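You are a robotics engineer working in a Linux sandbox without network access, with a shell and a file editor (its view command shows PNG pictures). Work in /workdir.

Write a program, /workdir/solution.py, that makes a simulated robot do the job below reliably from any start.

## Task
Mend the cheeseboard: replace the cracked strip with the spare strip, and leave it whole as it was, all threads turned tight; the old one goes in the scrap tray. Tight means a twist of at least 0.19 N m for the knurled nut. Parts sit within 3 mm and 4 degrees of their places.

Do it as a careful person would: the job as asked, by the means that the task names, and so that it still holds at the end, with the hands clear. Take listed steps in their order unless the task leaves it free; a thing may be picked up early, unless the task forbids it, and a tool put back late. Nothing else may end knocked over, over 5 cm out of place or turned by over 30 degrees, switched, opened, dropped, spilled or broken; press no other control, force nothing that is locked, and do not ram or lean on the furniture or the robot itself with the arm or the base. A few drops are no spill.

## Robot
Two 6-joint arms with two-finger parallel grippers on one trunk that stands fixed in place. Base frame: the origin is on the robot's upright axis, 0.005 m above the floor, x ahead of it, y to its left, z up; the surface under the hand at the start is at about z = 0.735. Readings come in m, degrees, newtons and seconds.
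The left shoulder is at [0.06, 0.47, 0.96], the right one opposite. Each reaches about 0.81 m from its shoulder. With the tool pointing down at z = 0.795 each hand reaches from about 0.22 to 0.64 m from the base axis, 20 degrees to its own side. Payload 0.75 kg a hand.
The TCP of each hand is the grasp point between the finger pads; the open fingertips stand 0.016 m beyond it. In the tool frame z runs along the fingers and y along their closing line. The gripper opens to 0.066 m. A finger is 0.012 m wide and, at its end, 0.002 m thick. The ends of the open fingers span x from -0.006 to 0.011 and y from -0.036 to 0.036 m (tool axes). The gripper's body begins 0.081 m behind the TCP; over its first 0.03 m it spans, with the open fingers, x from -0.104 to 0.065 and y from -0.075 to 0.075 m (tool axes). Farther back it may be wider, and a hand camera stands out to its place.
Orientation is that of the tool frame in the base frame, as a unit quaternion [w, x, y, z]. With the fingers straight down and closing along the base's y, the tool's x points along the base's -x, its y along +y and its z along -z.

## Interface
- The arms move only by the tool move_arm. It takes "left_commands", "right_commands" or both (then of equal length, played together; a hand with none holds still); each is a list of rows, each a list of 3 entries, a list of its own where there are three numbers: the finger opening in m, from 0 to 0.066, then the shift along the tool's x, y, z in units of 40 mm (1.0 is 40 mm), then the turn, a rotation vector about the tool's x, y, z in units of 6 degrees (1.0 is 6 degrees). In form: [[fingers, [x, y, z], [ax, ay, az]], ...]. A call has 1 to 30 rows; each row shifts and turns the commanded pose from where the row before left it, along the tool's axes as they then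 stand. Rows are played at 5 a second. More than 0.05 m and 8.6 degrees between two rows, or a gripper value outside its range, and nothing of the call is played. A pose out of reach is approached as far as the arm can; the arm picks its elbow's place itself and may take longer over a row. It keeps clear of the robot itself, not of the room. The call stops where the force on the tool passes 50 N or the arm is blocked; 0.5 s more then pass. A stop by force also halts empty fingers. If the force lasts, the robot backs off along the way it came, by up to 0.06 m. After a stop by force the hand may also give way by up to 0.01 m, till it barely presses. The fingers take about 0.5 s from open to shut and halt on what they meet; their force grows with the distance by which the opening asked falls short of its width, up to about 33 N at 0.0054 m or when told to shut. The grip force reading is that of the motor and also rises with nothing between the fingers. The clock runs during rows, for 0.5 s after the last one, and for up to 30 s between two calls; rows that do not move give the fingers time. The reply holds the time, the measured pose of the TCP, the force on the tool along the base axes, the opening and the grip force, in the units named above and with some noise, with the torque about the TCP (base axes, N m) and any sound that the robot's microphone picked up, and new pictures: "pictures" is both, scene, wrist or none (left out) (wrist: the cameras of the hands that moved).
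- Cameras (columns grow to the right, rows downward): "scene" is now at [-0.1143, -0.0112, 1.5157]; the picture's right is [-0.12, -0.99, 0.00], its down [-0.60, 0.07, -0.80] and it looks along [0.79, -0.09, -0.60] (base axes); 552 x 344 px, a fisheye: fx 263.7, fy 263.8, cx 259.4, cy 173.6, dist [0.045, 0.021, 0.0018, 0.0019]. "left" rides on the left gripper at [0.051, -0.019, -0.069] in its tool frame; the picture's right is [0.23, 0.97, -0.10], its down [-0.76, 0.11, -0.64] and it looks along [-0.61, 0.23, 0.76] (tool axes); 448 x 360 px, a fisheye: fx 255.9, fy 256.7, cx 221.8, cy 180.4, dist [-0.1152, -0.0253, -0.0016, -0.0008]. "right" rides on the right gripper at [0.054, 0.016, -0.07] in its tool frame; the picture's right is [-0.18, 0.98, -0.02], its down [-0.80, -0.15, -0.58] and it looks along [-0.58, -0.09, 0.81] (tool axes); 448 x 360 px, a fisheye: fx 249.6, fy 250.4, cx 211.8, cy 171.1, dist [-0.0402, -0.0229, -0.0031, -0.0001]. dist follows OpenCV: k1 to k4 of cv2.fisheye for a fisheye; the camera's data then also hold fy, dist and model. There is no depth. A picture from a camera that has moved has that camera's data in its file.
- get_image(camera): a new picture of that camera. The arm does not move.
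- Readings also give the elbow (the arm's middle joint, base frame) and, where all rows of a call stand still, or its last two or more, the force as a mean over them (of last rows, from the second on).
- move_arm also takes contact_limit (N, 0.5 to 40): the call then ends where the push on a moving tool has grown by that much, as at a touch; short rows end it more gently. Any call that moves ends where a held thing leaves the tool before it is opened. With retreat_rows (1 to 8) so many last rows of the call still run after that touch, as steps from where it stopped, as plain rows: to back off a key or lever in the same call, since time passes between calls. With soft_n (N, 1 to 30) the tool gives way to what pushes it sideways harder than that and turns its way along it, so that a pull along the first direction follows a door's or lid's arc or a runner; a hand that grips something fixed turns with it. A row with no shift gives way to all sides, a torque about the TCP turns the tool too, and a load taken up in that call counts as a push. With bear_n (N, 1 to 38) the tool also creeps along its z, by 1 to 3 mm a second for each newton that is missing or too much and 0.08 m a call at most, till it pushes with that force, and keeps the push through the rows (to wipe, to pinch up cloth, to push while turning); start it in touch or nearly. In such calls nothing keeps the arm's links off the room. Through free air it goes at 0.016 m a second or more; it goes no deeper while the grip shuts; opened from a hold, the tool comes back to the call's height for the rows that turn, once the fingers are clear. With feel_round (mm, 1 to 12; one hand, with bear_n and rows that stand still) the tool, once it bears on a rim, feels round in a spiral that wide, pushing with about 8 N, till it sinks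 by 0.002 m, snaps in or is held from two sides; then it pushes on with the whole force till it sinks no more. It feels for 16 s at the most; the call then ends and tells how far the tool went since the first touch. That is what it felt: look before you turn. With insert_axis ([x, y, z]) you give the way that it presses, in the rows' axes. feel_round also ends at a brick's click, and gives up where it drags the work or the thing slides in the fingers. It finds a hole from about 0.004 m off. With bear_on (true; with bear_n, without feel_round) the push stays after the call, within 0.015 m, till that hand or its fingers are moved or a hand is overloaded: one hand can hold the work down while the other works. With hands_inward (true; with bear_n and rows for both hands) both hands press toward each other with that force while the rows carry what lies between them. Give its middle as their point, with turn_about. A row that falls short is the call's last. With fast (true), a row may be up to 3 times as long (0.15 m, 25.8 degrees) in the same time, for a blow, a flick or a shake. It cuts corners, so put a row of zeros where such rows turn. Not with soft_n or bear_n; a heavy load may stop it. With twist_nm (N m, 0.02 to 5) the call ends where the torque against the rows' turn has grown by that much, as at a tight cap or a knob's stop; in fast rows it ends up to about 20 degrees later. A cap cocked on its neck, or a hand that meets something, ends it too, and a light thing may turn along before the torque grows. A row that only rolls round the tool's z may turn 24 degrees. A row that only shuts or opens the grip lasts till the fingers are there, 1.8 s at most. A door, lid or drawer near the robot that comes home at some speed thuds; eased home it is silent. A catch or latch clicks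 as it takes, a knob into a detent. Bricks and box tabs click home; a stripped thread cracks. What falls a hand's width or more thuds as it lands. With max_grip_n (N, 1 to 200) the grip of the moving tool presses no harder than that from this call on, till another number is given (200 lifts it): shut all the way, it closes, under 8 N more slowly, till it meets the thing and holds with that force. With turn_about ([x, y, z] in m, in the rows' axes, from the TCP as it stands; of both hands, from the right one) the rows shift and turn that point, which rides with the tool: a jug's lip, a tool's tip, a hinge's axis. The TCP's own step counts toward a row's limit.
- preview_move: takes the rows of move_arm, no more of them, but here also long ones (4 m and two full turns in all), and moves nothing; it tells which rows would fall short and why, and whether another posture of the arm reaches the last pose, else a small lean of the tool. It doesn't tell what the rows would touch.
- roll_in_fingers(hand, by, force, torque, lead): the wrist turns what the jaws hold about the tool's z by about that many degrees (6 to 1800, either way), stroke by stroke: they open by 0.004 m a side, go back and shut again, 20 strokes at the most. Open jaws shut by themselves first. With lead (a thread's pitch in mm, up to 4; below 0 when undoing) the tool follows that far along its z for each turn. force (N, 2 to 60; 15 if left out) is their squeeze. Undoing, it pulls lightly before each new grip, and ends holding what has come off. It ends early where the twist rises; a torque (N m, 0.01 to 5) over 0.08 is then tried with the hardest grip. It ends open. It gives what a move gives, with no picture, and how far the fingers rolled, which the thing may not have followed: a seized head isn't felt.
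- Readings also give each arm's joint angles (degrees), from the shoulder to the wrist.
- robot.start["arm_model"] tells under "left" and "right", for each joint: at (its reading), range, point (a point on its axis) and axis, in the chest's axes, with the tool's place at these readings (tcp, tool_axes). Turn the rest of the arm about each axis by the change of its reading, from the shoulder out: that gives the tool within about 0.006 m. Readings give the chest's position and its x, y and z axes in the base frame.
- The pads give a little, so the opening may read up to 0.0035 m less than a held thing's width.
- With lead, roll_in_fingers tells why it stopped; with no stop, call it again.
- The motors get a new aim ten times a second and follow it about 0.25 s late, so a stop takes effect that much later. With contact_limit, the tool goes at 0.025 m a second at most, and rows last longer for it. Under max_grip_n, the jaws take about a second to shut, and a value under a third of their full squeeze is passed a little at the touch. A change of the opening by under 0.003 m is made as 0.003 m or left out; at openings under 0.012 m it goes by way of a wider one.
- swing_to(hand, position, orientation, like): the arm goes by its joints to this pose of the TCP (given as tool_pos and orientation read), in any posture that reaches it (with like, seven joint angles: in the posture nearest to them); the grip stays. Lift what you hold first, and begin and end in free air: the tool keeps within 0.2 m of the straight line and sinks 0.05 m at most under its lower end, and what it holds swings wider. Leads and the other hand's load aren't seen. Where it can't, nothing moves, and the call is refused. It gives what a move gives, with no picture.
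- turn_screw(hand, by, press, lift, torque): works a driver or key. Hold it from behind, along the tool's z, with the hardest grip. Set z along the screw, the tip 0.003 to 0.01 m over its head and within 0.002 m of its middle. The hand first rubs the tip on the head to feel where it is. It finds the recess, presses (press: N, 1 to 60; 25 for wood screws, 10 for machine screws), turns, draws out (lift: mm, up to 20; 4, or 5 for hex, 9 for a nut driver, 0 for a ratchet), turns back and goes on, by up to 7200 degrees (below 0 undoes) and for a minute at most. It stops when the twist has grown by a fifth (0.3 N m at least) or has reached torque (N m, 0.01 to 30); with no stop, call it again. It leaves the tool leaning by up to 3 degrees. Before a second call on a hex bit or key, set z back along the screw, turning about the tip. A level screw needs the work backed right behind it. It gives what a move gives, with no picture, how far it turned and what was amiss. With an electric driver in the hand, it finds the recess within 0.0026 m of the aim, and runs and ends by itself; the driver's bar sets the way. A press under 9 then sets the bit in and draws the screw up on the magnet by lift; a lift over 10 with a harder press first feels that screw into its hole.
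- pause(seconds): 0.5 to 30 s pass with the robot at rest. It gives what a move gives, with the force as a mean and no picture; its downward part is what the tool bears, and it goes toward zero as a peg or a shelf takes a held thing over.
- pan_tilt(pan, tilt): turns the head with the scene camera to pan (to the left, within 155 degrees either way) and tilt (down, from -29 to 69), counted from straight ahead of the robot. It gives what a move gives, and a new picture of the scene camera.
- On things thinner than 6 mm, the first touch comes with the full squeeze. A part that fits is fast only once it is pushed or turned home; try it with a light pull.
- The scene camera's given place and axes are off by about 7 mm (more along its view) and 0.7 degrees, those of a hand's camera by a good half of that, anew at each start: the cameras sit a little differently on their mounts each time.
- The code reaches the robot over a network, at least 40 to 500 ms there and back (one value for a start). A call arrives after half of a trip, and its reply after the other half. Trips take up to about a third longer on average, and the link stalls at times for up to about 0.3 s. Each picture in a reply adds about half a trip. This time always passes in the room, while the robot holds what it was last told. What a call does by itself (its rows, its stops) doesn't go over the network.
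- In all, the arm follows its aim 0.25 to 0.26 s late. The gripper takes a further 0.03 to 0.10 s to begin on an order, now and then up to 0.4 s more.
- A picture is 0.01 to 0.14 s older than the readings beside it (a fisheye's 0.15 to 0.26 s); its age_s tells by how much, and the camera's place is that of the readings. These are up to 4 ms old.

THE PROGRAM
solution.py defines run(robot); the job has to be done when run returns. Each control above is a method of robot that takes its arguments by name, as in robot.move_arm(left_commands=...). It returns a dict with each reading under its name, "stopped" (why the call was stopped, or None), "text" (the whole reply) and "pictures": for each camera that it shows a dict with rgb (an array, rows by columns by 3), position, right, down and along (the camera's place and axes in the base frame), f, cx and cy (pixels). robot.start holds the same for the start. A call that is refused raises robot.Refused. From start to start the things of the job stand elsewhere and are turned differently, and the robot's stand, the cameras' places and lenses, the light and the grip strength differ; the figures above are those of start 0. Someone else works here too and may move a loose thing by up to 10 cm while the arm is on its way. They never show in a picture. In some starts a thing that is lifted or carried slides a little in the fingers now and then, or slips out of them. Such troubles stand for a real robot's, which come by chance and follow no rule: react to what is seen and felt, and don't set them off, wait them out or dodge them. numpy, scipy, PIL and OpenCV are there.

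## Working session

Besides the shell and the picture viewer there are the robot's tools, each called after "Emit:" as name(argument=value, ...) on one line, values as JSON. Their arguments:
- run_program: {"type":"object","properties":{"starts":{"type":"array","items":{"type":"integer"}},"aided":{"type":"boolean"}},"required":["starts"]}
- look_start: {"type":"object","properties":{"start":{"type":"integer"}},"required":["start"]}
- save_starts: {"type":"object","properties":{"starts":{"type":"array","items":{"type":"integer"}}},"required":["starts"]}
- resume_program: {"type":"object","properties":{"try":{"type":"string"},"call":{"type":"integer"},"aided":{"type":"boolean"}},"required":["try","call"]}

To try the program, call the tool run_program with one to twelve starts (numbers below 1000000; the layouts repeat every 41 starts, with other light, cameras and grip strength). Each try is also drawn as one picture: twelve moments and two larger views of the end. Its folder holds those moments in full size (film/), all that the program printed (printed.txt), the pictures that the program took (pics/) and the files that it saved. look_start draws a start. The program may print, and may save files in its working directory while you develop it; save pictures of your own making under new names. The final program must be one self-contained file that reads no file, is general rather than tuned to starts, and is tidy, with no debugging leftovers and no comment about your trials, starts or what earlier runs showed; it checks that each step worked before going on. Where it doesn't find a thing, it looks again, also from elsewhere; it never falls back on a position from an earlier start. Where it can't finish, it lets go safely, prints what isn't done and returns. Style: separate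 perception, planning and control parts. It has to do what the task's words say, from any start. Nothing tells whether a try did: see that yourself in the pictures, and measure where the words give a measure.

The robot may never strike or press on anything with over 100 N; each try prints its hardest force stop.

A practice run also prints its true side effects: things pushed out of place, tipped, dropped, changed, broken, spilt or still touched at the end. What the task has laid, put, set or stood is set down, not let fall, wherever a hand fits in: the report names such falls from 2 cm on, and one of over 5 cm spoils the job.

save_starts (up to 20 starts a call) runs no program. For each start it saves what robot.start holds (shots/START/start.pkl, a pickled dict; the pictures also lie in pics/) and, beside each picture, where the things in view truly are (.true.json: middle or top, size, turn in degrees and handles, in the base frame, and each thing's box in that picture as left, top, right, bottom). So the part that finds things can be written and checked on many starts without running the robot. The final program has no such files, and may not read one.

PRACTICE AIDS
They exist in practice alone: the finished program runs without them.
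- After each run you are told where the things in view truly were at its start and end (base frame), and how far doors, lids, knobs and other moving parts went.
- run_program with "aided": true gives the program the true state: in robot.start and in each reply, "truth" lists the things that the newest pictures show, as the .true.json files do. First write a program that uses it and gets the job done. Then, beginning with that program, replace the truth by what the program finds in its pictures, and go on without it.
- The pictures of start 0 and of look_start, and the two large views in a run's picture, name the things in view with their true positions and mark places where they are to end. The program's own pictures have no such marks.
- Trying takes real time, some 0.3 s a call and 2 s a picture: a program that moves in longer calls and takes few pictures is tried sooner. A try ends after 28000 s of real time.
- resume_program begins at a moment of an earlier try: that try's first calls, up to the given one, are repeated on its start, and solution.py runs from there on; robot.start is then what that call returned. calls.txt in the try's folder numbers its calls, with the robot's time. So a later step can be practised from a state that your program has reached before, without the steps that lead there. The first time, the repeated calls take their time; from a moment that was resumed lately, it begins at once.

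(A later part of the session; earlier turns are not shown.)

```bash
cd /workdir && cat src/b_see.py
```

```text
from a_geo import *


# ======================================================================================
# Perception: shapes. All of them share one scale factor, which is estimated.
# ======================================================================================

LENGTH, THICKNESS = 220 * MM, 22 * MM
HEIGHT = {"cracked": 40 * MM, "spare": 40 * MM, "maple": 26 * MM, "handle": 44 * MM,
          "near nut": 15 * MM, "far nut": 15 * MM}
ROD_X, ROD_TOP, ROD_RADIUS = 75 * MM, 204.5 * MM, 3 * MM
NUT_RADIUS = 12.4 * MM
MAT_HALF, MAT_TOP = 140 * MM, 9 * MM
RAILS = (-110 * MM, 70 * MM, 0), (110 * MM, 110 * MM, 15 * MM)
TRAY_HALF, TRAY_RIM, TRAY_FLOOR = (135 * MM, 60 * MM), 40 * MM, 4 * MM
# The middle of each part's top in the whole board, whose x runs from the near to the far rod.
SEAT = {"cracked": (0, 0, 124 * MM), "spare": (0, 0, 124 * MM), "maple": (0, 0, 150 * MM),
        "handle": (0, 0, 194 * MM), "near nut": (-ROD_X, 0, 209 * MM), "far nut": (ROD_X, 0, 209 * MM)}


def segment(a, b, count):
    a, b = np.array(a, float), np.array(b, float)
    share = (np.arange(count) + 0.7) / (count + 0.4)
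    return np.hstack([a + share[:, None] * (b - a), np.tile(unit(b - a), (count, 1))])


def circle(x, z, radius, count):
    a = np.arange(count) * 2 * np.pi / count
    return np.c_[x + radius * np.cos(a), radius * np.sin(a), z + 0 * a, -np.sin(a), np.cos(a), 0 * a]


class Block:
    """A box. Its edges are rows of a point and a direction."""

    def __init__(self, low, high, step=4 * MM):
        self.low, self.high = np.array(low, float), np.array(high, float)
        ends = np.array([self.low, self.high])
        lines = []
        for axis in range(3):
            for corner in ((0, 0, 0), (0, 0, 1), (0, 1, 0), (0, 1, 1)):
                a = ends[np.roll(corner, axis), range(3)]
                span = self.high[axis] - self.low[axis]
                lines.append(segment(a, a + span * np.eye(3)[axis], max(1, int(span / step))))
        self.lines = np.vstack(lines)

    def edges(self, eye):
        return self.lines

    def hides(self, eye, points):
        ray = eye - points + 1e-12
        t0, t1 = (self.low + 1e-6 - points) / ray, (self.high - 1e-6 - points) / ray
        enter, leave = np.minimum(t0, t1).max(1), np.maximum(t0, t1).min(1)
        return (leave > np.maximum(enter, 0.01)) & (enter < 1)


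class Drum:
    """An upright cylinder on the x axis."""

    def __init__(self, x, radius, low, high, count):
        self.x, self.radius, self.low, self.high = x, radius, low, high
        self.rim = circle(x, high, radius, count)

    def edges(self, eye):
        bearing = np.arctan2(eye[1], eye[0] - self.x)
        opening = np.arccos(min(1, self.radius / np.hypot(eye[1], eye[0] - self.x)))
        lines = [self.rim]
        for a in (bearing - opening, bearing + opening) if opening > 1 else ():
            x, y = self.x + self.radius * np.cos(a), self.radius * np.sin(a)
            lines.append(segment((x, y, self.low), (x, y, self.high), int((self.high - self.low) / (4 * MM))))
        return np.vstack(lines)

    def hides(self, eye, points):
        ray, p = eye - points + 1e-12, points[:, :2] - (self.x, 0)
        a, b = (ray[:, :2] ** 2).sum(1), (p * ray[:, :2]).sum(1)
        square = b * b - a * ((p * p).sum(1) - (self.radius - 1e-5) ** 2)
        root = np.sqrt(np.maximum(square, 0))
        t0, t1 = (self.low - points[:, 2]) / ray[:, 2], (self.high - 1e-6 - points[:, 2]) / ray[:, 2]
        enter = np.maximum((-b - root) / a, np.minimum(t0, t1))
        leave = np.minimum((-b + root) / a, np.maximum(t0, t1))
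        return (square > 0) & (leave > np.maximum(enter, 0.005)) & (enter < 1)


class Marks:
    """Edges that hide nothing, such as the rim of a bore."""

    def __init__(self, *lines):
        self.lines = np.vstack(lines)

    def edges(self, eye):
        return self.lines

    def hides(self, eye, points):
        return np.zeros(len(points), bool)


def slab(half_x, half_y, low, high, step=4 * MM):
    return Block((-half_x, -half_y, low), (half_x, half_y, high), step)


def shape_of(name):
    """The solids of a thing. Loose parts have their origin on top, the rest on the bench."""
    if name.endswith("nut"):
        return [Drum(0, NUT_RADIUS, -10 * MM, 0, 36), Marks(circle(0, 0, 3.25 * MM, 12))]
    if name in HEIGHT:
        return [slab(LENGTH / 2, THICKNESS / 2, -HEIGHT[name], 0),
                Marks(*(circle(x, 0, 3.9 * MM, 12) for x in (-ROD_X, ROD_X)))]
    if name == "board":
        levels = np.array([14, 44, 58, 84]) * MM
        return ([slab(LENGTH / 2, THICKNESS / 2, a, b, 6 * MM) for a, b in zip(levels, levels[1:])]
                + [Drum(x, ROD_RADIUS, levels[-1], ROD_TOP - MM, 10) for x in (-ROD_X, ROD_X)])
    if name == "cradle":
        rails = (((-100, 12, 14), (100, 27.3, 32)), ((-100, -27.3, 14), (100, -12, 32)),
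                 ((111, -26.3, 14), (124, 26.3, 33)), ((-124, -26.3, 14), (-111, 26.3, 33)))
        return ([slab(130.5 * MM, 58.3 * MM, 2 * MM, 11.5 * MM, 6 * MM)]
                + [Block(np.array(a) * MM, np.array(b) * MM, 12 * MM) for a, b in rails])
    if name == "mat":
        return [slab(MAT_HALF, MAT_HALF, 0, MAT_TOP, 10 * MM)]
    x, y = TRAY_HALF
    corners = [(-x, -y, TRAY_RIM), (x, -y, TRAY_RIM), (x, y, TRAY_RIM), (-x, y, TRAY_RIM)]
    return [Marks(*(segment(corners[i - 1], corners[i], 24 if i % 2 else 12) for i in range(4)))]


def bounds_of(name):
    """Two corners of a box round a thing."""
    x, y, z = {"board": (LENGTH / 2, THICKNESS / 2, ROD_TOP), "cradle": (131 * MM, 59 * MM, 33 * MM),
               "mat": (MAT_HALF, MAT_HALF, MAT_TOP), "tray": (*TRAY_HALF, TRAY_RIM)
               }.get(name, (NUT_RADIUS, NUT_RADIUS, 0) if name.endswith("nut") else (LENGTH / 2, THICKNESS / 2, 0))
    return (-x, -y, -HEIGHT.get(name, 0)), (x, y, z)


# Corners of a finger in the tool's frame, with y counted from half the opening.
FINGER = np.array([[0.8, -0.1, 16], [10.2, -0.1, 16], [10.2, 2.5, 16], [18.6, 19.9, -25], [-23, 6.4, -50],
                   [22, 27, -42], [24, 60, -50], [24, 60, -85], [-28, 8, -85], [-28, 8, -64],
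                   [26, 6, -50]]) * MM


def finger_corners(opening):
    return [(FINGER + (0, opening / 2, 0)) * (1, sign, 1) for sign in (-1, 1)]


def finger_edges(opening):
    return np.vstack([segment(c[i], c[j], count) for c in finger_corners(opening)
                      for i, j, count in ((0, 4, 20), (0, 1, 3), (2, 3, 16))])


# ======================================================================================
# Perception: pictures
# ======================================================================================

def sample(image, uv):
    """Values of an image at an array of pixel places."""
    grid = uv.reshape(len(uv), -1, 2).astype(np.float32)
    return cv2.remap(image, grid, None, cv2.INTER_LINEAR).reshape(uv.shape[:-1] + image.shape[2:])


class Picture:
    """One fisheye picture with its lens data."""

    def __init__(self, camera, data):
        self.camera, self.rgb = camera, data["rgb"]
        self.focal = np.array([data["f"], data["fy"]])
        self.centre = np.array([data["cx"], data["cy"]])
        self.dist = np.array(data["dist"])
        axes = np.array([data["right"], data["down"], data["along"]]).T
        self.stated = pose(Rotation.from_matrix(axes).as_matrix(), data["position"])
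        gain = 200 / max(np.percentile(self.rgb.max(2), 85), 40)
        self.smooth = cv2.GaussianBlur(self.rgb.astype(np.float32) * np.float32(gain), (0, 0), 0.7)
        lit = (cv2.blur(self.rgb.max(2), (15, 15)) > 10).astype(np.float32)
        self.usable = cv2.erode(lit, np.ones((21, 21)))
        self.usable[:4] = self.usable[-4:] = self.usable[:, :4] = self.usable[:, -4:] = 0

    def project(self, points):
        """Pixel places of points given in the camera's frame."""
        radius = np.hypot(points[..., 0], points[..., 1]) + 1e-12
        angle = np.arctan2(radius, points[..., 2])
        bend = np.polyval([*self.dist[::-1], 1], np.minimum(angle, 1.15) ** 2)
        return points[..., :2] * (angle * bend / radius)[..., None] * self.focal + self.centre

    def shows(self, uv):
        return sample(self.usable, uv) > 0.99

    def mask_fingers(self, tool_in_camera, opening):
        mask = np.zeros(self.usable.shape, np.uint8)
        share = np.linspace(0, 1, 9)[:, None, None, None]
        for corners in finger_corners(opening):
            for group in ((0, 1, 2, 3, 4, 5, 10), (4, 5, 6, 7, 8, 9, 10)):
                c = corners[list(group)]
                filled = (c[None, :, None] * share + c[None, None] * (1 - share)).reshape(-1, 3)
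                uv = self.project(apply(tool_in_camera, filled))
                cv2.fillConvexPoly(mask, cv2.convexHull(uv.round().astype(np.int32)), 1)
        self.usable[cv2.dilate(mask, np.ones((7, 7))) > 0] = 0

    def edge_field(self):
        """Edge direction at each pixel, as a doubled angle with a length of up to one."""
        gx, gy = (cv2.Sobel(self.smooth, cv2.CV_32F, *d) / 8 for d in ((1, 0), (0, 1)))
        field = np.dstack([(gx * gx - gy * gy).sum(2), 2 * (gx * gy).sum(2)])
        return field * (self.usable / (np.linalg.norm(field, axis=2) + 100))[..., None]

    def edges_near(self, uv, normal, reach):
        """Offsets along each normal at which the colour changes most, and the size of that change."""
        steps = np.arange(-reach - 1, reach + 1.01, 0.5)
        line = uv[:, None] + steps[:, None] * normal[:, None]
        along = (normal[:, ::-1] * (1, -1))[:, None]
        profile = np.mean([sample(self.smooth, line + k * along) for k in (-1.5, -0.5, 0.5, 1.5)], axis=0)
        change = np.linalg.norm(profile[:, 2:] - profile[:, :-2], axis=2)
        a, b, c = change[:, :-2], change[:, 1:-1], change[:, 2:]
        peak = (b > a) & (b >= c) & (b > 4) & self.shows(line[:, 2:-2])
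        offset = steps[2:-2] + 0.25 * (a - c) / np.minimum(a - 2 * b + c, -1e-6)
        return np.where(peak, offset, 99), np.where(peak, b, 0)


# ======================================================================================
# Perception: the estimate of where everything is
# ======================================================================================

def spread(xy=0.0, z=0.0, tilt=0.0, yaw=0.0):
    """Standard deviations of a pose, from millimetres and degrees."""
    return np.array([xy * MM, xy * MM, z * MM, tilt * DEG, tilt * DEG, yaw * DEG]) + 1e-7


class Thing:
    """A rigid thing. It hangs from a parent frame by a scaled anchor and a fixed pose."""

    def __init__(self, name, parent, anchor, local):
        self.solids = shape_of(name)
        self.parent, self.anchor, self.local = parent, np.array(anchor, float), local
        self.seen, self.match = 0, 0.0


class World:
    """A Kalman filter over the things' poses and the errors of the arms and cameras.

    Each picture is taken in by drawing the things' edges onto the edges found in it.
    """

    WOBBLE = spread(0.4, 0.4, 0.08, 0.08)
    EDGE_NOISE = 0.8

    def __init__(self, start):
        self.mean, self.cov, self.index = np.zeros(0), np.zeros((0, 0)), {}
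        self.things, self.links, self.mount, self.q, self.q_seen, self.opening = {}, {}, {}, {}, {}, {}
        self.assume("scale", [1], [0.05])
        self.assume("bench", [0.74], [0.008])
        self.assume("scene lens", np.zeros(6), spread(5, 9, 0.5, 0.5))
        for side in ("left", "right"):
            self.links[side] = Linkage(start, side)
            self.mount[side] = inverse(read_pose(start, side)) @ Picture(side, start["pictures"][side]).stated
            self.assume(side + " zero", np.zeros(6), np.array([0.5, 0.5, 0.7, 1.5, 2, 2]) * DEG)
            self.assume(side + " sag", np.zeros(6), np.array([1e-4, 0.05, 0.12, 0.4, 0.4, 1e-4]) * DEG)
            self.assume(side + " tool", (-2 * MM, 0, 0), np.full(3, 0.3 * MM))
            self.assume(side + " wobble", np.zeros(6), self.WOBBLE)
            self.assume(side + " lens", np.zeros(6), spread(2.5, 5, 0.3, 0.3))
        self.read(start)
        self.q_seen = dict(self.q)

    def __getitem__(self, name):
        return self.mean[self.index[name]]

    @property
    def scale(self):
        return self["scale"][0]

    def assume(self, name, mean, sd):
        """Set a block of the state afresh."""
        if name not in self.index:
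            self.index[name] = len(self.mean) + np.arange(len(mean))
            self.mean = np.pad(self.mean, (0, len(mean)))
            self.cov = np.pad(self.cov, (0, len(mean)))
        i = self.index[name]
        self.mean[i] = mean
        self.cov[i] = self.cov[:, i] = 0
        self.loosen(name, sd)

    def loosen(self, name, sd):
        i = self.index[name]
        self.cov[i, i] += np.square(sd)

    def put(self, name, parent, local, sd, anchor=(0, 0, 0)):
        self.things[name] = Thing(name, parent, anchor, local)
        self.assume(name, np.zeros(6), sd)

    def hand_to(self, name, parent, sd):
        """Let a thing ride on another frame from where it is now."""
        self.put(name, parent, inverse(self.pose(parent)) @ self.pose(name), sd)

    def read(self, reply):
        for side, links in self.links.items():
            self.q[side] = links.solve(read_pose(reply, side))
            self.opening[side] = reply[side + "_grip_width"]

    def tool_at(self, side, q):
        """Where the tool truly is when its joints read q."""
        links = self.links[side]
        true = links.forward(q + self[side + " zero"] + self[side + " sag"] * links.loads(q))
        return true @ shift(*self[side + " tool"]) @ nudge(self[side + " wobble"])

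    def joints_for(self, side, T):
        """The joint readings at which the tool truly is at T."""
        links = self.links[side]
        q = links.solve(T @ inverse(shift(*self[side + " tool"]) @ nudge(self[side + " wobble"]))) - self[side + " zero"]
        return q - self[side + " sag"] * links.loads(q - self[side + " sag"] * links.loads(q))

    def pose(self, name):
        if name == "bench":
            return shift(z=self["bench"][0])
        if name in self.links:
            return self.tool_at(name, self.q[name])
        if name.endswith("lens"):
            camera = name.split()[0]
            holder = self.pose(camera) if camera in self.links else np.eye(4)
            return holder @ self.mount[camera] @ nudge(self[name])
        thing = self.things[name]
        return self.pose(thing.parent) @ shift(*thing.anchor * self.scale) @ thing.local @ nudge(self[name])

    def blocks_of(self, name):
        if name in self.links:
            return [name + part for part in (" zero", " sag", " tool", " wobble")]
        if name in self.things:
            return [name, "scale"] + self.blocks_of(self.things[name].parent)
        camera = name.split()[0]
        return [name] + (self.blocks_of(camera) if camera in self.links else [])

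    def twists(self, name):
        """How a frame moves with each entry of the state, as twists in the base frame."""
        out, back = np.zeros((6, len(self.mean))), inverse(self.pose(name))
        for i in np.unique(np.concatenate([self.index[b] for b in self.blocks_of(name)])):
            self.mean[i] += 1e-6
            D = self.pose(name) @ back
            self.mean[i] -= 1e-6
            out[:, i] = np.array([*D[:3, 3], D[2, 1], D[0, 2], D[1, 0]]) / 1e-6
        return out

    def outline(self, picture, names):
        """For each named thing, those of its edge points that the picture can show unmixed."""
        lens = self.pose(picture.camera + " lens")
        sized = np.diag([self.scale] * 3 + [1])
        frames = {name: inverse(lens) @ self.pose(name) @ sized for name in self.things}
        backs = {name: np.linalg.inv(T) for name, T in frames.items()}
        edges = [np.vstack([s.edges(backs[name][:3, 3]) for s in thing.solids])
                 for name, thing in self.things.items()]
        owner = np.repeat(list(self.things), [len(e) for e in edges])
        points = np.vstack([apply(T, e[:, :3]) for T, e in zip(frames.values(), edges)])
        ways = unit(np.vstack([e[:, 3:] @ T[:3, :3].T for T, e in zip(frames.values(), edges)]))
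        uv = picture.project(points)
        slant = np.linalg.norm(np.cross(ways, unit(points)), axis=1)
        keep = np.flatnonzero(picture.shows(uv) & (points[:, 2] > 0.01) & (slant > 0.25))
        for name, thing in self.things.items():
            for solid in thing.solids:
                keep = keep[~solid.hides(backs[name][:3, 3], apply(backs[name], points[keep]))]
        points, ways, uv = points[keep], ways[keep], uv[keep]
        along = unit(picture.project(points + 1e-4 * ways) - uv)
        i, j = cKDTree(uv).query_pairs(7, output_type="ndarray").T
        gap = uv[j] - uv[i]
        mixed = ((np.abs(gap[:, 0] * along[i, 1] - gap[:, 1] * along[i, 0]) < 2.2)
                 & (np.abs((along[i] * along[j]).sum(1)) > 0.9)
                 & (np.linalg.norm(np.cross(points[j] - points[i], ways[i]), axis=1) > 13 * MM))
        keep = np.delete(keep, np.r_[i[mixed], j[mixed]])
        rows = np.vstack(edges)
        return {name: rows[keep[owner[keep] == name]] for name in names}

    def drawn(self, picture, outline):
        """Base frame points, pixel places and pixel normals of an outline."""
        back = inverse(self.pose(picture.camera + " lens"))
        points, ways = [], []
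        for name, rows in outline.items():
            T = self.pose(name)
            points.append(apply(T, rows[:, :3] * (self.scale if name in self.things else 1)))
            ways.append(rows[:, 3:] @ T[:3, :3].T)
        points, ways = np.vstack(points), np.vstack(ways)
        uv = picture.project(apply(back, points))
        along = unit(picture.project(apply(back, points + 1e-4 * ways)) - uv)
        return points, uv, along[:, ::-1] * (-1, 1)

    def slopes(self, picture, outline):
        """How each outline point moves in the picture with each entry of the state."""
        lens = picture.camera + " lens"
        back, lens_twists = inverse(self.pose(lens)), self.twists(lens)
        points, uv, _ = self.drawn(picture, outline)
        per_metre = np.stack([picture.project(apply(back, points + 1e-6 * e)) - uv for e in np.eye(3)], 2) / 1e-6
        per_twist = np.concatenate([per_metre, np.cross(points[:, None], per_metre)], 2)
        out, first = [], 0
        for name, rows in outline.items():
            own = slice(first, first + len(rows))
            first += len(rows)
            out.append(per_twist[own] @ (self.twists(name) - lens_twists))
            if name in self.things:
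                growth = rows[:, :3] @ self.pose(name)[:3, :3].T
                out[-1][:, :, self.index["scale"][0]] += (per_metre[own] * growth[:, None]).sum(2)
        return np.vstack(out)

    def root(self):
        """A matrix that turns unit normal draws into likely errors of the state."""
        values, vectors = np.linalg.eigh(self.cov)
        return (vectors * np.sqrt(np.maximum(values, 0)))[:, values > 1e-13]

    def rough_fit(self, picture, outline, root):
        """Search the likely errors at random for the one that lays the outline on most edges."""
        _, uv, normal = self.drawn(picture, outline)
        moves = self.slopes(picture, outline) @ root
        some = slice(None, None, max(1, len(uv) // 160))
        uv, normal, moves = uv[some], normal[some], moves[some]
        _, sizes, modes = np.linalg.svd(np.einsum("nk,nkm->nm", normal, moves), full_matrices=False)
        sizes = sizes / np.sqrt(len(uv))
        if sizes[0] < 1.5:
            return np.zeros(root.shape[1])
        modes, sizes = modes[sizes > 0.5], sizes[sizes > 0.5]
        moves = (moves @ modes.T).reshape(-1, len(modes))
        wanted = np.c_[normal[:, 0] ** 2 - normal[:, 1] ** 2, 2 * normal[:, 0] * normal[:, 1]].ravel()
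        field = picture.edge_field()
        fields = [cv2.GaussianBlur(field, (0, 0), b) * b for b in np.geomspace(np.clip(sizes[0] / 3, 1, 4), 1, 9)]
        random, results = np.random.default_rng(0), []
        for _ in range(4):
            middle, cov = np.zeros(len(modes)), np.eye(len(modes)) * 1.5
            for blurred in fields:
                draws = random.multivariate_normal(middle, cov, 700)
                found = sample(blurred, uv + (draws @ moves.T).reshape(len(draws), -1, 2))
                score = found.reshape(len(draws), -1) @ wanted / len(uv) - 0.003 * (draws ** 2).sum(1)
                best = draws[np.argsort(-score)[:30]]
                middle, cov = best.mean(0), np.atleast_2d(np.cov(best.T)) * 1.4
            results.append((score.max(), middle))
        return max(results, key=lambda r: r[0])[1] @ modes

    def fit(self, picture, outline_of):
        """Update the state from one picture; tell for each frame how many points were seen and matched."""
        prior, root = self.mean.copy(), self.root()
        outline = outline_of()
        if sum(map(len, outline.values())) < 10:
            return {name: (0, 0.0) for name in outline}
        error = self.rough_fit(picture, outline, root)
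        for gates in ((4, 4, 3, 3, 2, 2), (2, 1.5, 1.5, 1.2, 1.2)):
            self.mean = prior + root @ error
            outline = max(outline_of(), outline, key=lambda o: sum(map(len, o.values())) >= 10)
            _, uv, normal = self.drawn(picture, outline)
            slope = np.einsum("nk,nkm->nm", normal, self.slopes(picture, outline)) @ root
            offsets, sizes = picture.edges_near(uv, normal, 2 * gates[0])
            origin, rows = error, np.arange(len(uv))
            for gate in gates:
                miss = offsets - (slope @ (error - origin))[:, None]
                choice = (np.sqrt(sizes) * np.exp(-0.5 * (miss / gate) ** 2)).argmax(1)
                miss, size = miss[rows, choice], sizes[rows, choice]
                weight = size ** 2 / (size ** 2 + 100) / (1 + (miss / (0.6 * gate)) ** 2) ** 2 / self.EDGE_NOISE ** 2
                stiffness = slope.T * weight @ slope + np.eye(len(error))
                error = error + np.linalg.solve(stiffness, slope.T * weight @ miss - error)
        self.mean = prior + root @ error
        self.cov = root @ np.linalg.solve(stiffness, root.T)
        hits = np.split((np.abs(miss) < 1) & (size > 6), np.cumsum([len(r) for r in outline.values()])[:-1])
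        return {name: (len(h), h.sum() / max(1, len(h))) for name, h in zip(outline, hits)}

    def fit_fingers(self, picture):
        """Find how a hand's camera sits from the outline of its own fingers."""
        side = picture.camera
        rows = finger_edges(self.opening[side])

        def outline_of():
            return {side: rows[picture.shows(self.drawn(picture, {side: rows})[1])]}

        return self.fit(picture, outline_of)[side][1]

    def admit(self, picture):
        """Make a new picture ready for use; the arm's unexplained error fades with its travel."""
        side = picture.camera
        if side not in self.links:
            self.mount[side] = picture.stated
            return
        kept = np.exp(-np.linalg.norm(self.q[side] - self.q_seen[side]) / 1.0 - 0.01)
        i = self.index[side + " wobble"]
        self.mean[i] *= kept
        self.cov[i] *= kept
        self.cov[:, i] *= kept
        self.loosen(side + " wobble", self.WOBBLE * np.sqrt(1 - kept ** 2))
        self.q_seen[side] = self.q[side]
        picture.mask_fingers(inverse(self.pose(side + " lens")) @ self.pose(side), self.opening[side])

    def observe(self, picture, names=None):
        names = list(self.things) if names is None else names
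        for name, (seen, match) in self.fit(picture, lambda: self.outline(picture, names)).items():
            self.things[name].seen, self.things[name].match = seen, match
```

```bash
cd /workdir && cat src/c_plan.py src/d_ctl.py
```

```text
from b_see import *


# ======================================================================================
# Planning
# ======================================================================================

PINCH = np.array([5.5, 0, 15]) * MM
DEPTH = {"cracked": 15 * MM, "spare": 15 * MM, "maple": 13 * MM, "handle": 10 * MM,
         "near nut": 7 * MM, "far nut": 7 * MM}
OPEN = 40 * MM
PITCH, THREAD = 1.25 * MM, 8.75 * MM
DETOURS = np.array([0, 8, 20, 45, 90, 150]) * MM
OWN_BASE = (-0.3, -0.7, 0.0), (0.165, 0.7, 0.835)


def grip_pose(azimuth, tilt, depth):
    """The tool's pose in the frame of a part. A positive tilt has the camera on top."""
    return shift(z=-depth) @ turn(z=azimuth) @ turn(y=-tilt) @ turn(x=np.pi) @ shift(*-PINCH)


def strip_grip(side, name):
    """Each hand leans along a strip toward its own shoulder."""
    if side == "left":
        return shift(x=4 * MM) @ grip_pose(0, 20 * DEG, DEPTH[name])
    return shift(x=12 * MM) @ grip_pose(np.pi, 25 * DEG, DEPTH[name])


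def seat_of(world, name):
    return world.pose("board") @ shift(*np.array(SEAT[name]) * world.scale)


def reaches(world, side, tool, rise):
    """Whether the arm has this pose, and the one above it, well within its range."""
    return all(world.links[side].allows(world.joints_for(side, shift(z=z) @ tool), 3 * DEG) for z in (0, rise))


def plan_strokes(world, side, name):
    """The tilt at which to turn a nut, and the azimuths that the hand can sweep."""
    plans, seat = [], seat_of(world, name)
    for tilt in np.arange(0, -41, -8) * DEG:
        run, last = [], None
        for azimuth in np.arange(-360, 361, 6) * DEG:
            tool = seat @ grip_pose(azimuth, tilt, DEPTH[name])
            q, fine = world.joints_for(side, tool), reaches(world, side, tool, 25 * MM)
            if not fine or (run and np.abs(q - last).max() > 30 * DEG):
                run = []
            if fine:
                run = run + [azimuth]
                plans.append((min(azimuth - run[0], 240 * DEG) * (1 + 0.6 * tilt), azimuth - run[0], tilt, run))
            last = q
    if not plans:
        raise Trouble(f"the {name} is out of reach")
    return max(plans)[2:]


def hand_points():
    """Points on the open fingers, the camera and the gripper's body."""
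    share = np.linspace(0, 1, 7)[:, None, None]
    fingers = [(c[2] * share + c[3:6] * (1 - share)).reshape(-1, 3) for c in finger_corners(OPEN)]
    boxes = (((-45, -75, -111), (65, 75, -81)), ((35, -32, -81), (67, 32, -55)))
    return np.vstack(fingers + [Block(np.array(a) * MM, np.array(b) * MM, 15 * MM).lines[:, :3] for a, b in boxes])


def part_points(world, name):
    return Block(*bounds_of(name), 10 * MM).lines[:, :3] * world.scale


def obstacles(world, but):
    """Boxes round the things and the robot's base, as the way into a frame and two corners."""
    return [(np.eye(4), *np.array(OWN_BASE))] + [(inverse(world.pose(name)), *np.array(bounds_of(name)) * world.scale)
                                                 for name in world.things if name not in but]


def clearance(points, boxes):
    gaps = []
    for back, low, high in boxes:
        local = apply(back, points)
        gaps.append(np.linalg.norm(local - np.clip(local, low, high), axis=1).min())
    return min(gaps)


def plan_line(world, side, start, goals, step=0.025):
    """Joint readings along straight lines through the goals, easing in at the end."""
    links, path = world.links[side], [world.joints_for(side, start)]
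    for goal in goals:
        first, last = path[-1], world.joints_for(side, goal)
        distance, angle = apart(start, goal)[0], np.abs(last - first).max()
        count = int(max(distance / step, angle / (8 * DEG))) + 1
        shares = list(np.arange(1, count + 1) / count)
        if goal is goals[-1] and (distance / count > 5 * MM or angle / count > 3 * DEG):
            shares[-1:] = [1 - 0.45 / count, 1 - 0.15 / count, 1]
        for share in shares:
            T = world.tool_at(side, first + share * (last - first))
            T[:3, 3] = start[:3, 3] + share * (goal[:3, 3] - start[:3, 3])
            path.append(world.joints_for(side, T))
        start = goal
    if not all(links.allows(q, -4 * DEG) for q in path) or np.abs(np.diff(path, axis=0)).max() > 45 * DEG:
        raise Trouble(f"the {side} arm cannot follow a path")
    return path[1:]


def plan_way(world, side, goal, held):
    """The lowest way up, across and down that keeps the hand and its load clear of everything."""
    start, points, boxes = world.pose(side), hand_points(), obstacles(world, (held,))
    if held:
        points = np.vstack([points, apply(inverse(start) @ world.pose(held), part_points(world, held))])
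    level = max(start[2, 3], goal[2, 3])
    ups, overs = ([shift(z=z - T[2, 3]) @ T for z in np.unique([T[2, 3], *(level + DETOURS)])] for T in (start, goal))
    routes = [route for up, over in sorted(itertools.product(ups, overs), key=lambda e: e[0][2, 3] + e[1][2, 3])
              for route in ([up, over], [up, pose(up, (up[0, 3], *over[1:3, 3])), over])]
    best, way = 0.5, None
    for route in routes:
        try:
            tools = [world.tool_at(side, q) for q in plan_line(world, side, route[0], route[1:])]
        except Trouble:
            continue
        ease = min(clearance(apply(T, points), boxes)
                   / min(20 * MM, *(10 * MM + 0.1 * np.linalg.norm((T - end)[:3, 3]) for end in (start, goal)))
                   for T in tools)
        if ease > best:
            best, way = ease, route
        if best >= 1:
            break
    if way is None:
        raise Trouble(f"the {side} hand has no clear way")
    return [T for T in way if min(apart(T, start)[0], apart(T, goal)[0]) > MM] + [goal]


def roomiest(world, name, options, ground, enough):
    """Of some resting poses, each with a grip for each arm, the first that has the most room."""
    boxes, hand, part = obstacles(world, (name, ground)), hand_points(), part_points(world, name)

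    def room(option):
        rest, grips = option
        points = np.vstack([part] + [apply(grip, hand) for grip in grips.values()])
        return min(clearance(apply(rest, points), boxes), enough)

    def feasible(side, tool):
        elbow, wrist, _ = world.links[side].frames(world.joints_for(side, tool))
        forearm = np.linspace(elbow[:3, 3], wrist[:3, 3], 20)
        return reaches(world, side, tool, 75 * MM) and clearance(forearm, boxes) > 45 * MM

    for rest, grips in sorted(options, key=room, reverse=True):
        if room((rest, grips)) < 4 * MM:
            break
        if all(feasible(side, rest @ grip) for side, grip in grips.items()):
            return rest, grips
    raise Trouble(f"there is no room for the {name}")


def plan_parking(world, name, grip):
    """Where on the mat a held part can wait."""
    mat, scale = world.pose("mat"), world.scale
    if name.endswith("nut"):
        places = [(x, y, yaw) for x in (-115, 115, -80, 80) for y in range(25, -116, -14) for yaw in range(0, 360, 30)]
    else:
        places = [(x, y, 0) for y in range(40, -121, -5) for x in (0, 25, -25, 45, -45)]
    rests = [mat @ shift(*np.array([x * MM, y * MM, MAT_TOP + HEIGHT[name]]) * scale) @ turn(z=yaw * DEG)
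             for x, y, yaw in places]
    return roomiest(world, name, [(rest, {"left": grip}) for rest in rests], "mat", 16 * MM)[0]


def plan_relay(world, name, grip):
    """Where on the bench the left hand can leave a strip for the right hand."""
    level = world.pose("cradle") @ shift(z=HEIGHT[name] * world.scale)
    grips = {"left": grip, "right": strip_grip("right", name)}
    rests = [level @ shift(x * MM, y * MM) @ turn(z=yaw * DEG)
             for yaw in (0, -10, 10) for x in range(-50, 300, 20) for y in range(-90, -156 + 2 * abs(yaw), -5)]
    rests = sorted((rest for rest in rests if abs(rest[1, 3]) < 0.15), key=lambda rest: abs(rest[1, 3]) // 0.04)
    return roomiest(world, name, [(rest, grips) for rest in rests], None, 20 * MM)[0]


def plan_scrap(world, side, name, grip):
    """How a held strip goes into the tray."""
    middle = world.pose("tray") @ shift(z=(TRAY_FLOOR + HEIGHT[name]) * world.scale)
    rests = [middle @ shift(x * MM, y * MM) @ turn(z=yaw)
             for y in (0, 12, -12) for x in (0, 8, -8) for yaw in (0, np.pi)]
    rests.sort(key=lambda rest: apart(rest, world.pose(name))[1].round(2))
    return roomiest(world, name, [(rest, {side: grip}) for rest in rests], "tray", 10 * MM)[0]


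def plan_grip(world, side, name, tilt):
    """The grip by which to take a part that stands free."""
    rest, tool = world.pose(name), world.pose(side)
    if name.endswith("nut"):
        grips = [grip_pose(azimuth * DEG, tilt, DEPTH[name]) for azimuth in range(0, 360, 15)]
        grips.sort(key=lambda grip: np.abs(world.joints_for(side, rest @ grip)[[3, 5]]).sum())
    else:
        grips = [strip_grip(side, name)]
    return roomiest(world, name, [(rest, {side: grip}) for grip in grips], "mat", 16 * MM)[1][side]
from c_plan import *


# ======================================================================================
# Control
# ======================================================================================

class Arm:
    """Moves one tool to true poses, making up for the friction in each joint."""

    def __init__(self, robot, world, side):
        self.robot, self.world, self.side = robot, world, side
        self.links = world.links[side]
        self.reply = robot.start
        self.command = read_pose(robot.start, side)
        self.fingers = 0.066
        self.offset = np.zeros(6)

    @property
    def q(self):
        return self.world.q[self.side]

    @property
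    def pose(self):
        return self.world.pose(self.side)

    @property
    def opening(self):
        return self.world.opening[self.side]

    def lead(self, q, way):
        """How far the aim has to lead each joint to keep it moving one way."""
        load = self.links.loads(q)[1]
        sag = np.array([0, 0.45 - 0.13 * load, -0.2, 0, 0, 0])
        friction = np.array([0.14, 0.55 + 0.07 * abs(load), 0.33, 0.16, 0.2, 0.2])
        return self.offset + (sag + way * friction) * DEG

    def play(self, commands, **options):
        """Send commanded poses as rows of move_arm; tell whether they ran without a stop."""
        rows = []
        for goal in commands:
            start = self.command
            distance, angle = apart(start, goal)
            count = int(max(distance / 0.048, angle / (8.4 * DEG))) + 1
            for k in range(count):
                new = between(start, goal, (k + 1) / count)
                step, self.command = inverse(self.command) @ new, new
                rows.append([float(self.fingers), (step[:3, 3] / 0.04).round(7).tolist(),
                             (rotvec(step) / (6 * DEG)).round(7).tolist()])
        for first in range(0, len(rows), 30):
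            self.reply = self.robot.move_arm(**{self.side + "_commands": rows[first:first + 30]}, **options)
            self.world.read(self.reply)
            if self.reply["stopped"]:
                self.command = self.links.forward(self.q)
                return False
        return True

    def track(self, path, learn=0.7, **options):
        """Lead the joints through a list of joint readings."""
        commands, aim, at, way = [], self.links.solve(self.command), self.q, np.zeros(6)
        for q in path:
            moving = np.abs(q - at) > 0.03 * DEG
            way = np.where(moving, np.sign(q - at), way)
            at = np.where(moving | (way * (q - at) > 0), q, at)
            aim = np.where(way != 0, at + self.lead(q, way), aim)
            commands.append(self.links.forward(aim))
        for command in commands[::-1]:
            distance, angle = apart(command, commands[-1])
            if distance > 15 * MM or angle > 0.3 * DEG:
                break
            command[:3, :3] = commands[-1][:3, :3]
        done = self.play(commands, **options)
        if done:
            self.offset += learn * np.abs(way) * (at - self.q)
        return done

    def move(self, *goals, step=0.025, **options):
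        return self.track(plan_line(self.world, self.side, self.pose, goals, step), **options)

    def hop(self, goal, learn):
        target, *above = (self.world.joints_for(self.side, shift(z=z * MM) @ goal) for z in (0, 12, 8, 5, 2.5))
        way = np.where(target - above[0] > -0.05 * DEG, 1, -1)
        self.track([above[0] - 0.4 * DEG * way] * 2 + [above[0] - 0.15 * DEG * way, *above, target], learn)

    def slide(self, *steps, **options):
        return self.play([shift(*step) @ self.command for step in steps], **options)

    def grip(self, opening, **options):
        self.fingers = opening
        self.play([self.command], **options)
```

```bash
cd /workdir && cat src/e_job.py
```

```text
from d_ctl import *


class Hand(Arm):
    """What an arm can do with the board's parts."""

    held = None

    def picture(self):
        self.play([self.command], pictures="wrist")
        return Picture(self.side, self.reply["pictures"][self.side])

    def look(self):
        """Bring the estimate up to date with a picture from this hand."""
        picture = self.picture()
        self.check_grip()
        if self.held:
            self.world.loosen(self.held, np.array([1 * MM, 0.05 * MM, 1 * MM, 0.3 * DEG, 1 * DEG, 0.2 * DEG]))
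        self.world.admit(picture)
        self.world.observe(picture)
        return picture

    def check_grip(self):
        if self.held and self.opening < 14 * MM:
            name, self.held = self.held, None
            raise Trouble(f"the {name} slipped out")

    @property
    def hold(self):
        """The tool's pose in the frame of the held part."""
        return inverse(self.world.pose(self.held)) @ self.pose

    def travel(self, goal):
        self.expect(self.move(*plan_way(self.world, self.side, goal, self.held)), "travel")

    def expect(self, fine, what):
        self.check_grip()
        if not fine:
            raise Trouble(f"the {self.side} hand was stopped in its {what}")

    def settle(self, goal, within, hops=4):
        """Come down onto a pose, again and again until the hand is true enough sideways."""
        for k in range(hops):
            miss = inverse(pose(p=goal[:3, 3])) @ self.pose @ inverse(goal) @ pose(p=goal[:3, 3])
            if np.linalg.norm(miss[:2, 3]) < within and abs(miss[2, 3]) < 1.5 * MM:
                return
            self.hop(goal, 0.7)

    def jostled(self):
        self.world.loosen("cradle", spread(0.3, 0, 0, 0.1))
        self.world.loosen("board", np.array([0.5 * MM, 0.5 * MM, 0, 0.1 * DEG, 0, 0.25 * DEG]))

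    def shut_on(self, name):
        self.grip(0.0)
        width = (2 * NUT_RADIUS if name.endswith("nut") else THICKNESS) * self.world.scale
        if not width - 4.5 * MM < self.opening < width + 2 * MM:
            self.grip(OPEN)
            raise Trouble(f"the fingers did not shut on the {name}")

    def take_over(self, name):
        """Note that a part now rides between the fingers."""
        world = self.world
        local = inverse(self.pose) @ world.pose(name)
        local[1, 3] = 0
        if not name.endswith("nut"):
            local = local @ turn(z=-np.arctan(local[1, 0] / local[1, 1]))
        world.put(name, self.side, local, spread(0.3, 0.3, 0.7, 0.5))
        self.held = name

    def lift(self, height):
        self.expect(self.move(shift(z=height) @ self.pose, step=0.008, learn=0), "lift")

    def pick_up(self, name, tilt=0.0):
        """Take a part that stands free."""
        world = self.world
        grip = plan_grip(world, self.side, name, tilt)
        self.fingers = OPEN
        for height in (75 * MM, 35 * MM):
            self.travel(shift(z=height) @ world.pose(name) @ grip)
            self.locate(name)
        goal = world.pose(name) @ grip
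        self.expect(self.move(shift(z=25 * MM) @ goal, goal, step=0.008), "way down")
        self.settle(goal, 1.5 * MM)
        self.look()
        self.shut_on(name)
        self.take_over(name)
        self.lift(15 * MM)
        self.look()

    def locate(self, name):
        self.world.loosen(name, spread(2, 0, 0, 1))
        self.look()

    def pull_off(self, name):
        """Take the top strip and draw it off the rods."""
        world, grip = self.world, strip_grip(self.side, name)
        free = (ROD_TOP - SEAT[name][2] + HEIGHT[name]) * world.scale + 15 * MM
        self.fingers = OPEN
        self.travel(shift(z=free) @ world.pose(name) @ grip)
        self.jostled()
        self.look()
        self.expect(self.move(world.pose(name) @ grip, step=0.01), "way down")
        self.look()
        goal = world.pose(name) @ grip
        self.settle(goal, 1 * MM)
        self.shut_on(name)
        self.take_over(name)
        self.expect(self.move(shift(z=free) @ goal, step=0.005, learn=0), "lift")
        self.jostled()
        self.look()

    def lower(self, gap):
        """Let the held part down until it bears on something about that far below."""
        start = self.pose[2, 3]
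        goal = shift(z=-gap) @ self.pose
        self.move(goal, step=0.004, learn=0)
        for extra in np.arange(1, 6) * 2.5 * MM:
            before = self.pose[2, 3]
            self.slide((0, 0, -2.5 * MM))
            if before - self.pose[2, 3] < 1 * MM and self.pose[2, 3] - (start - gap - extra) > 2.5 * MM:
                break
        self.slide((0, 0, 2.5 * MM))

    def let_go(self, parent):
        name, self.held = self.held, None
        self.grip(OPEN)
        T = inverse(self.world.pose(parent)) @ self.world.pose(name)
        level = {"bench": 0, "mat": MAT_TOP, "tray": TRAY_FLOOR}[parent] + HEIGHT[name]
        self.world.put(name, parent, shift(*T[:2, 3]) @ turn(z=heading(T)), spread(1, 0.5, 0.2, 0.7), (0, 0, level))

    def set_down(self, rest, parent):
        name = self.held
        self.travel(shift(z=60 * MM) @ rest @ self.hold)
        self.look()
        self.expect(self.move(shift(z=10 * MM) @ rest @ self.hold, step=0.008), "way down")
        self.lower(self.world.pose(name)[2, 3] - rest[2, 3])
        self.let_go(parent)
        self.lift(50 * MM)
        self.look()

    def aim(self, goal_of, within):
        """Bring the held part over a pose, looking at both before each correction."""
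        ends = np.array([(x, 0, -HEIGHT[self.held]) for x in ((0,) if self.held.endswith("nut") else (-ROD_X, ROD_X))])
        for k in range(6):
            self.hop(goal_of() @ self.hold, 0.7 if k < 2 else 0.4)
            self.look()
            miss = apply(self.world.pose(self.held), ends) - apply(goal_of(), ends)
            self.note("aim", miss.ravel() / MM)
            if np.linalg.norm(miss[:, :2], axis=1).max() < within * (1 + 0.15 * k):
                return

    def thread_on(self):
        """Slide the held strip down the rods to its seat."""
        world, name = self.world, self.held
        free = (ROD_TOP - SEAT[name][2] + HEIGHT[name]) * world.scale
        self.travel(seat_of(world, name) @ shift(y=-20 * MM, z=free + 18 * MM) @ self.hold)
        self.jostled()
        self.look()
        for attempt in range(6):
            self.expect(self.move(seat_of(world, name) @ shift(z=free + 15 * MM) @ self.hold), "approach")
            self.aim(lambda: seat_of(world, name) @ shift(z=free + 3 * MM), 0.6 * MM)
            gap = (inverse(seat_of(world, name)) @ world.pose(name))[2, 3] - free
            self.slide(*[(0, 0, -z) for z in np.linspace(0, gap + 6 * MM, 6)[1:]])
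            self.jostled()
            self.look()
            T = inverse(seat_of(world, name)) @ world.pose(name)
            depths = free - apply(T, [(-ROD_X, 0, 0), (ROD_X, 0, 0)])[:, 2]
            self.note("depths", depths / MM)
            if depths.min() > 3 * MM:
                break
        else:
            raise Trouble(f"the {name} does not go onto the rods")
        self.expect(self.move(seat_of(world, name) @ shift(z=6 * MM) @ self.hold, step=0.004, learn=0), "way down")
        self.jostled()
        self.look()
        self.lower(world.pose(name)[2, 3] - seat_of(world, name)[2, 3])
        self.held = None
        self.grip(OPEN)
        world.put(name, "board", np.eye(4), spread(0.6, 0.3, 0.05, 0.4), SEAT[name])
        self.lift(free)
        self.jostled()
        self.look()

    def rise_of(self, name):
        """How far a nut stands above its seat."""
        return (inverse(seat_of(self.world, name)) @ self.world.pose(name))[2, 3]

    def nut_grip(self, name, azimuth, tilt, rise):
        return seat_of(self.world, name) @ shift(z=rise) @ grip_pose(azimuth, tilt, DEPTH[name])

    def put_on_rod(self, name, rise, sd):
        self.held = None
        self.world.put(name, "board", shift(z=rise), spread(0.1, sd), SEAT[name])

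    def is_threaded(self, name):
        """Pull lightly on a gripped nut, and see whether the board comes along."""
        start, rise = self.pose, self.rise_of(name)
        for pull in (8 * MM, 13 * MM):
            self.move(shift(z=pull) @ start, step=0.003, learn=0)
            picture, trial = self.picture(), copy.deepcopy(self.world)
            trial.loosen("board", spread(0.7, 3, 1, 0.3))
            trial.admit(picture)
            trial.observe(picture)
            gain = (inverse(seat_of(trial, name)) @ trial.pose(name))[2, 3] - rise
            self.note("pull", pull / MM, "rise", rise / MM, "gain", gain / MM, "hand", (self.pose[2, 3] - start[2, 3]) / MM)
            if gain > 3 * MM:
                return False
            if self.pose[2, 3] - start[2, 3] < pull - 2.5 * MM:
                break
        self.move(start, step=0.003, learn=0)
        return True

    def unscrew(self, name, tilt, azimuths):
        """Turn a nut off its rod, and end holding it."""
        world, lead = self.world, PITCH * self.world.scale / (2 * np.pi)
        self.fingers = OPEN
        self.travel(self.nut_grip(name, azimuths[0], tilt, 25 * MM))
        self.jostled()
        self.look()
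        for stroke in range(int(10 * 2 * np.pi / (azimuths[-1] - azimuths[0])) + 1):
            rise = self.rise_of(name)
            path = [self.nut_grip(name, a, tilt, rise + lead * (a - azimuths[0])) for a in azimuths]
            self.expect(self.move(path[0], step=0.008), "approach")
            self.settle(path[0], 1.5 * MM)
            self.shut_on(name)
            self.expect(self.move(*path[4:-1:4], path[-1], learn=0), "turn")
            rise += lead * (azimuths[-1] - azimuths[0])
            self.put_on_rod(name, rise, 0.2)
            if rise > THREAD * world.scale - 1.2 * MM:
                self.take_over(name)
                if not self.is_threaded(name):
                    self.lift(8 * MM)
                    return
                self.move(path[-3], learn=0)
            self.put_on_rod(name, rise, 0.3)
            self.grip(OPEN)
            self.expect(self.move(*[self.nut_grip(name, a, tilt, rise) for a in azimuths[:-3][::4][::-1]]), "turn")
            self.jostled()
            self.look()
        raise Trouble(f"the {name} does not come off")

    def start_thread(self, tilt, azimuths):
        """Set the held nut on its rod and turn it until the thread has caught."""
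        world, name = self.world, self.held
        free = (ROD_TOP - SEAT[name][2] + HEIGHT[name]) * world.scale

        def over(azimuth, rise):
            return seat_of(world, name) @ shift(z=rise) @ turn(z=azimuth - heading(self.hold))

        self.travel(over(azimuths[-1], free + 15 * MM) @ self.hold)
        self.jostled()
        self.look()
        for attempt in range(4):
            self.aim(lambda: over(azimuths[-1], free + 2.5 * MM), 0.5 * MM)
            gap = self.rise_of(name) - THREAD * world.scale
            self.slide(*[(0, 0, -z) for z in np.linspace(0, gap + 2.5 * MM, 5)[1:]])
            self.look()
            self.note("set", self.rise_of(name) / MM)
            path = [over(a, THREAD * world.scale - 2.5 * MM) @ self.hold for a in azimuths[:-1][::4][::-1]]
            self.move(*path, learn=0)
            self.look()
            self.note("turned", self.rise_of(name) / MM)
            if self.is_threaded(name):
                self.put_on_rod(name, self.rise_of(name), 1)
                return
            self.move(*[over(a, free + 12 * MM) @ self.hold for a in azimuths[::-4][::-1]])
        raise Trouble(f"the {name} does not catch the thread")

    def screw_down(self, name, tilt, azimuths):
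        world, lead = self.world, PITCH * self.world.scale / (2 * np.pi)
        for stroke in range(int(10 * 2 * np.pi / (azimuths[-1] - azimuths[0])) + 1):
            rise = self.rise_of(name)
            self.grip(OPEN)
            self.expect(self.move(*[self.nut_grip(name, a, tilt, rise) for a in azimuths[::-4][::-1]]), "turn")
            self.jostled()
            self.look()
            rise = self.rise_of(name)
            self.note("rise", rise / MM)
            if rise < lead * (azimuths[-1] - azimuths[0]) + 0.4 * MM:
                return
            path = [self.nut_grip(name, a, tilt, rise + lead * (a - azimuths[-1])) for a in azimuths[::-1]]
            self.settle(path[0], 1.5 * MM)
            self.shut_on(name)
            self.expect(self.move(*path[4:-1:4], path[-1], learn=0), "turn")
            self.put_on_rod(name, rise - lead * (azimuths[-1] - azimuths[0]), 0.3)


# ======================================================================================
# The job
# ======================================================================================

class Job:
    def __init__(self, robot):
        self.robot, self.world = robot, World(robot.start)
        self.left, self.right = (Hand(robot, self.world, side) for side in ("left", "right"))
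        self.strokes = {}

    def survey(self):
        world, left, right = self.world, self.left, self.right
        self.find_things()
        right.move(pose(right.pose, (0.28, -0.33, 1.06)))
        world.fit_fingers(right.picture())
        left.move(seat_of(world, "handle") @ shift(z=80 * MM) @ grip_pose(0, 22 * DEG, 0))
        world.fit_fingers(left.picture())
        left.look()
        left.move(seat_of(world, "handle") @ shift(0, -30 * MM, 45 * MM) @ grip_pose(30 * DEG, 25 * DEG, 0))
        left.look()

    def remove_nut(self, name):
        self.strokes[name] = plan_strokes(self.world, "left", name)
        self.left.unscrew(name, *self.strokes[name])

    def park(self, name):
        self.left.set_down(plan_parking(self.world, name, self.left.hold), "mat")

    def remove_strip(self, name):
        self.left.pull_off(name)

    def relay(self, name):
        try:
            place = plan_scrap(self.world, "left", name, self.left.hold), "tray"
        except Trouble:
            place = plan_relay(self.world, name, self.left.hold), "bench"
        self.left.set_down(*place)
        self.left.travel(shift(z=0.12) @ self.world.pose("spare") @ strip_grip("left", "spare"))

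    def scrap(self, name):
        if self.world.things[name].parent == "tray":
            return
        home = self.right.pose
        self.right.pick_up(name)
        self.right.set_down(plan_scrap(self.world, "right", name, self.right.hold), "tray")
        self.right.travel(home)

    def fetch(self, name):
        self.left.pick_up(name, self.strokes[name][0] if name in self.strokes else 0.0)

    def fit_strip(self, name):
        self.left.thread_on()

    def start_nut(self, name):
        self.left.start_thread(*self.strokes[name])

    def tighten(self, name):
        self.left.screw_down(name, *self.strokes[name])

    def steps(self):
        nuts = "near nut", "far nut"
        return ([(self.survey,)]
                + [(step, name) for name in nuts for step in (self.remove_nut, self.park)]
                + [(step, name) for name in ("handle", "maple") for step in (self.remove_strip, self.park)]
                + [(step, "cracked") for step in (self.remove_strip, self.relay, self.scrap)]
                + [(step, name) for name in ("spare", "maple", "handle") for step in (self.fetch, self.fit_strip)]
                + [(step, name) for name in nuts for step in (self.fetch, self.start_nut, self.tighten)])
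```

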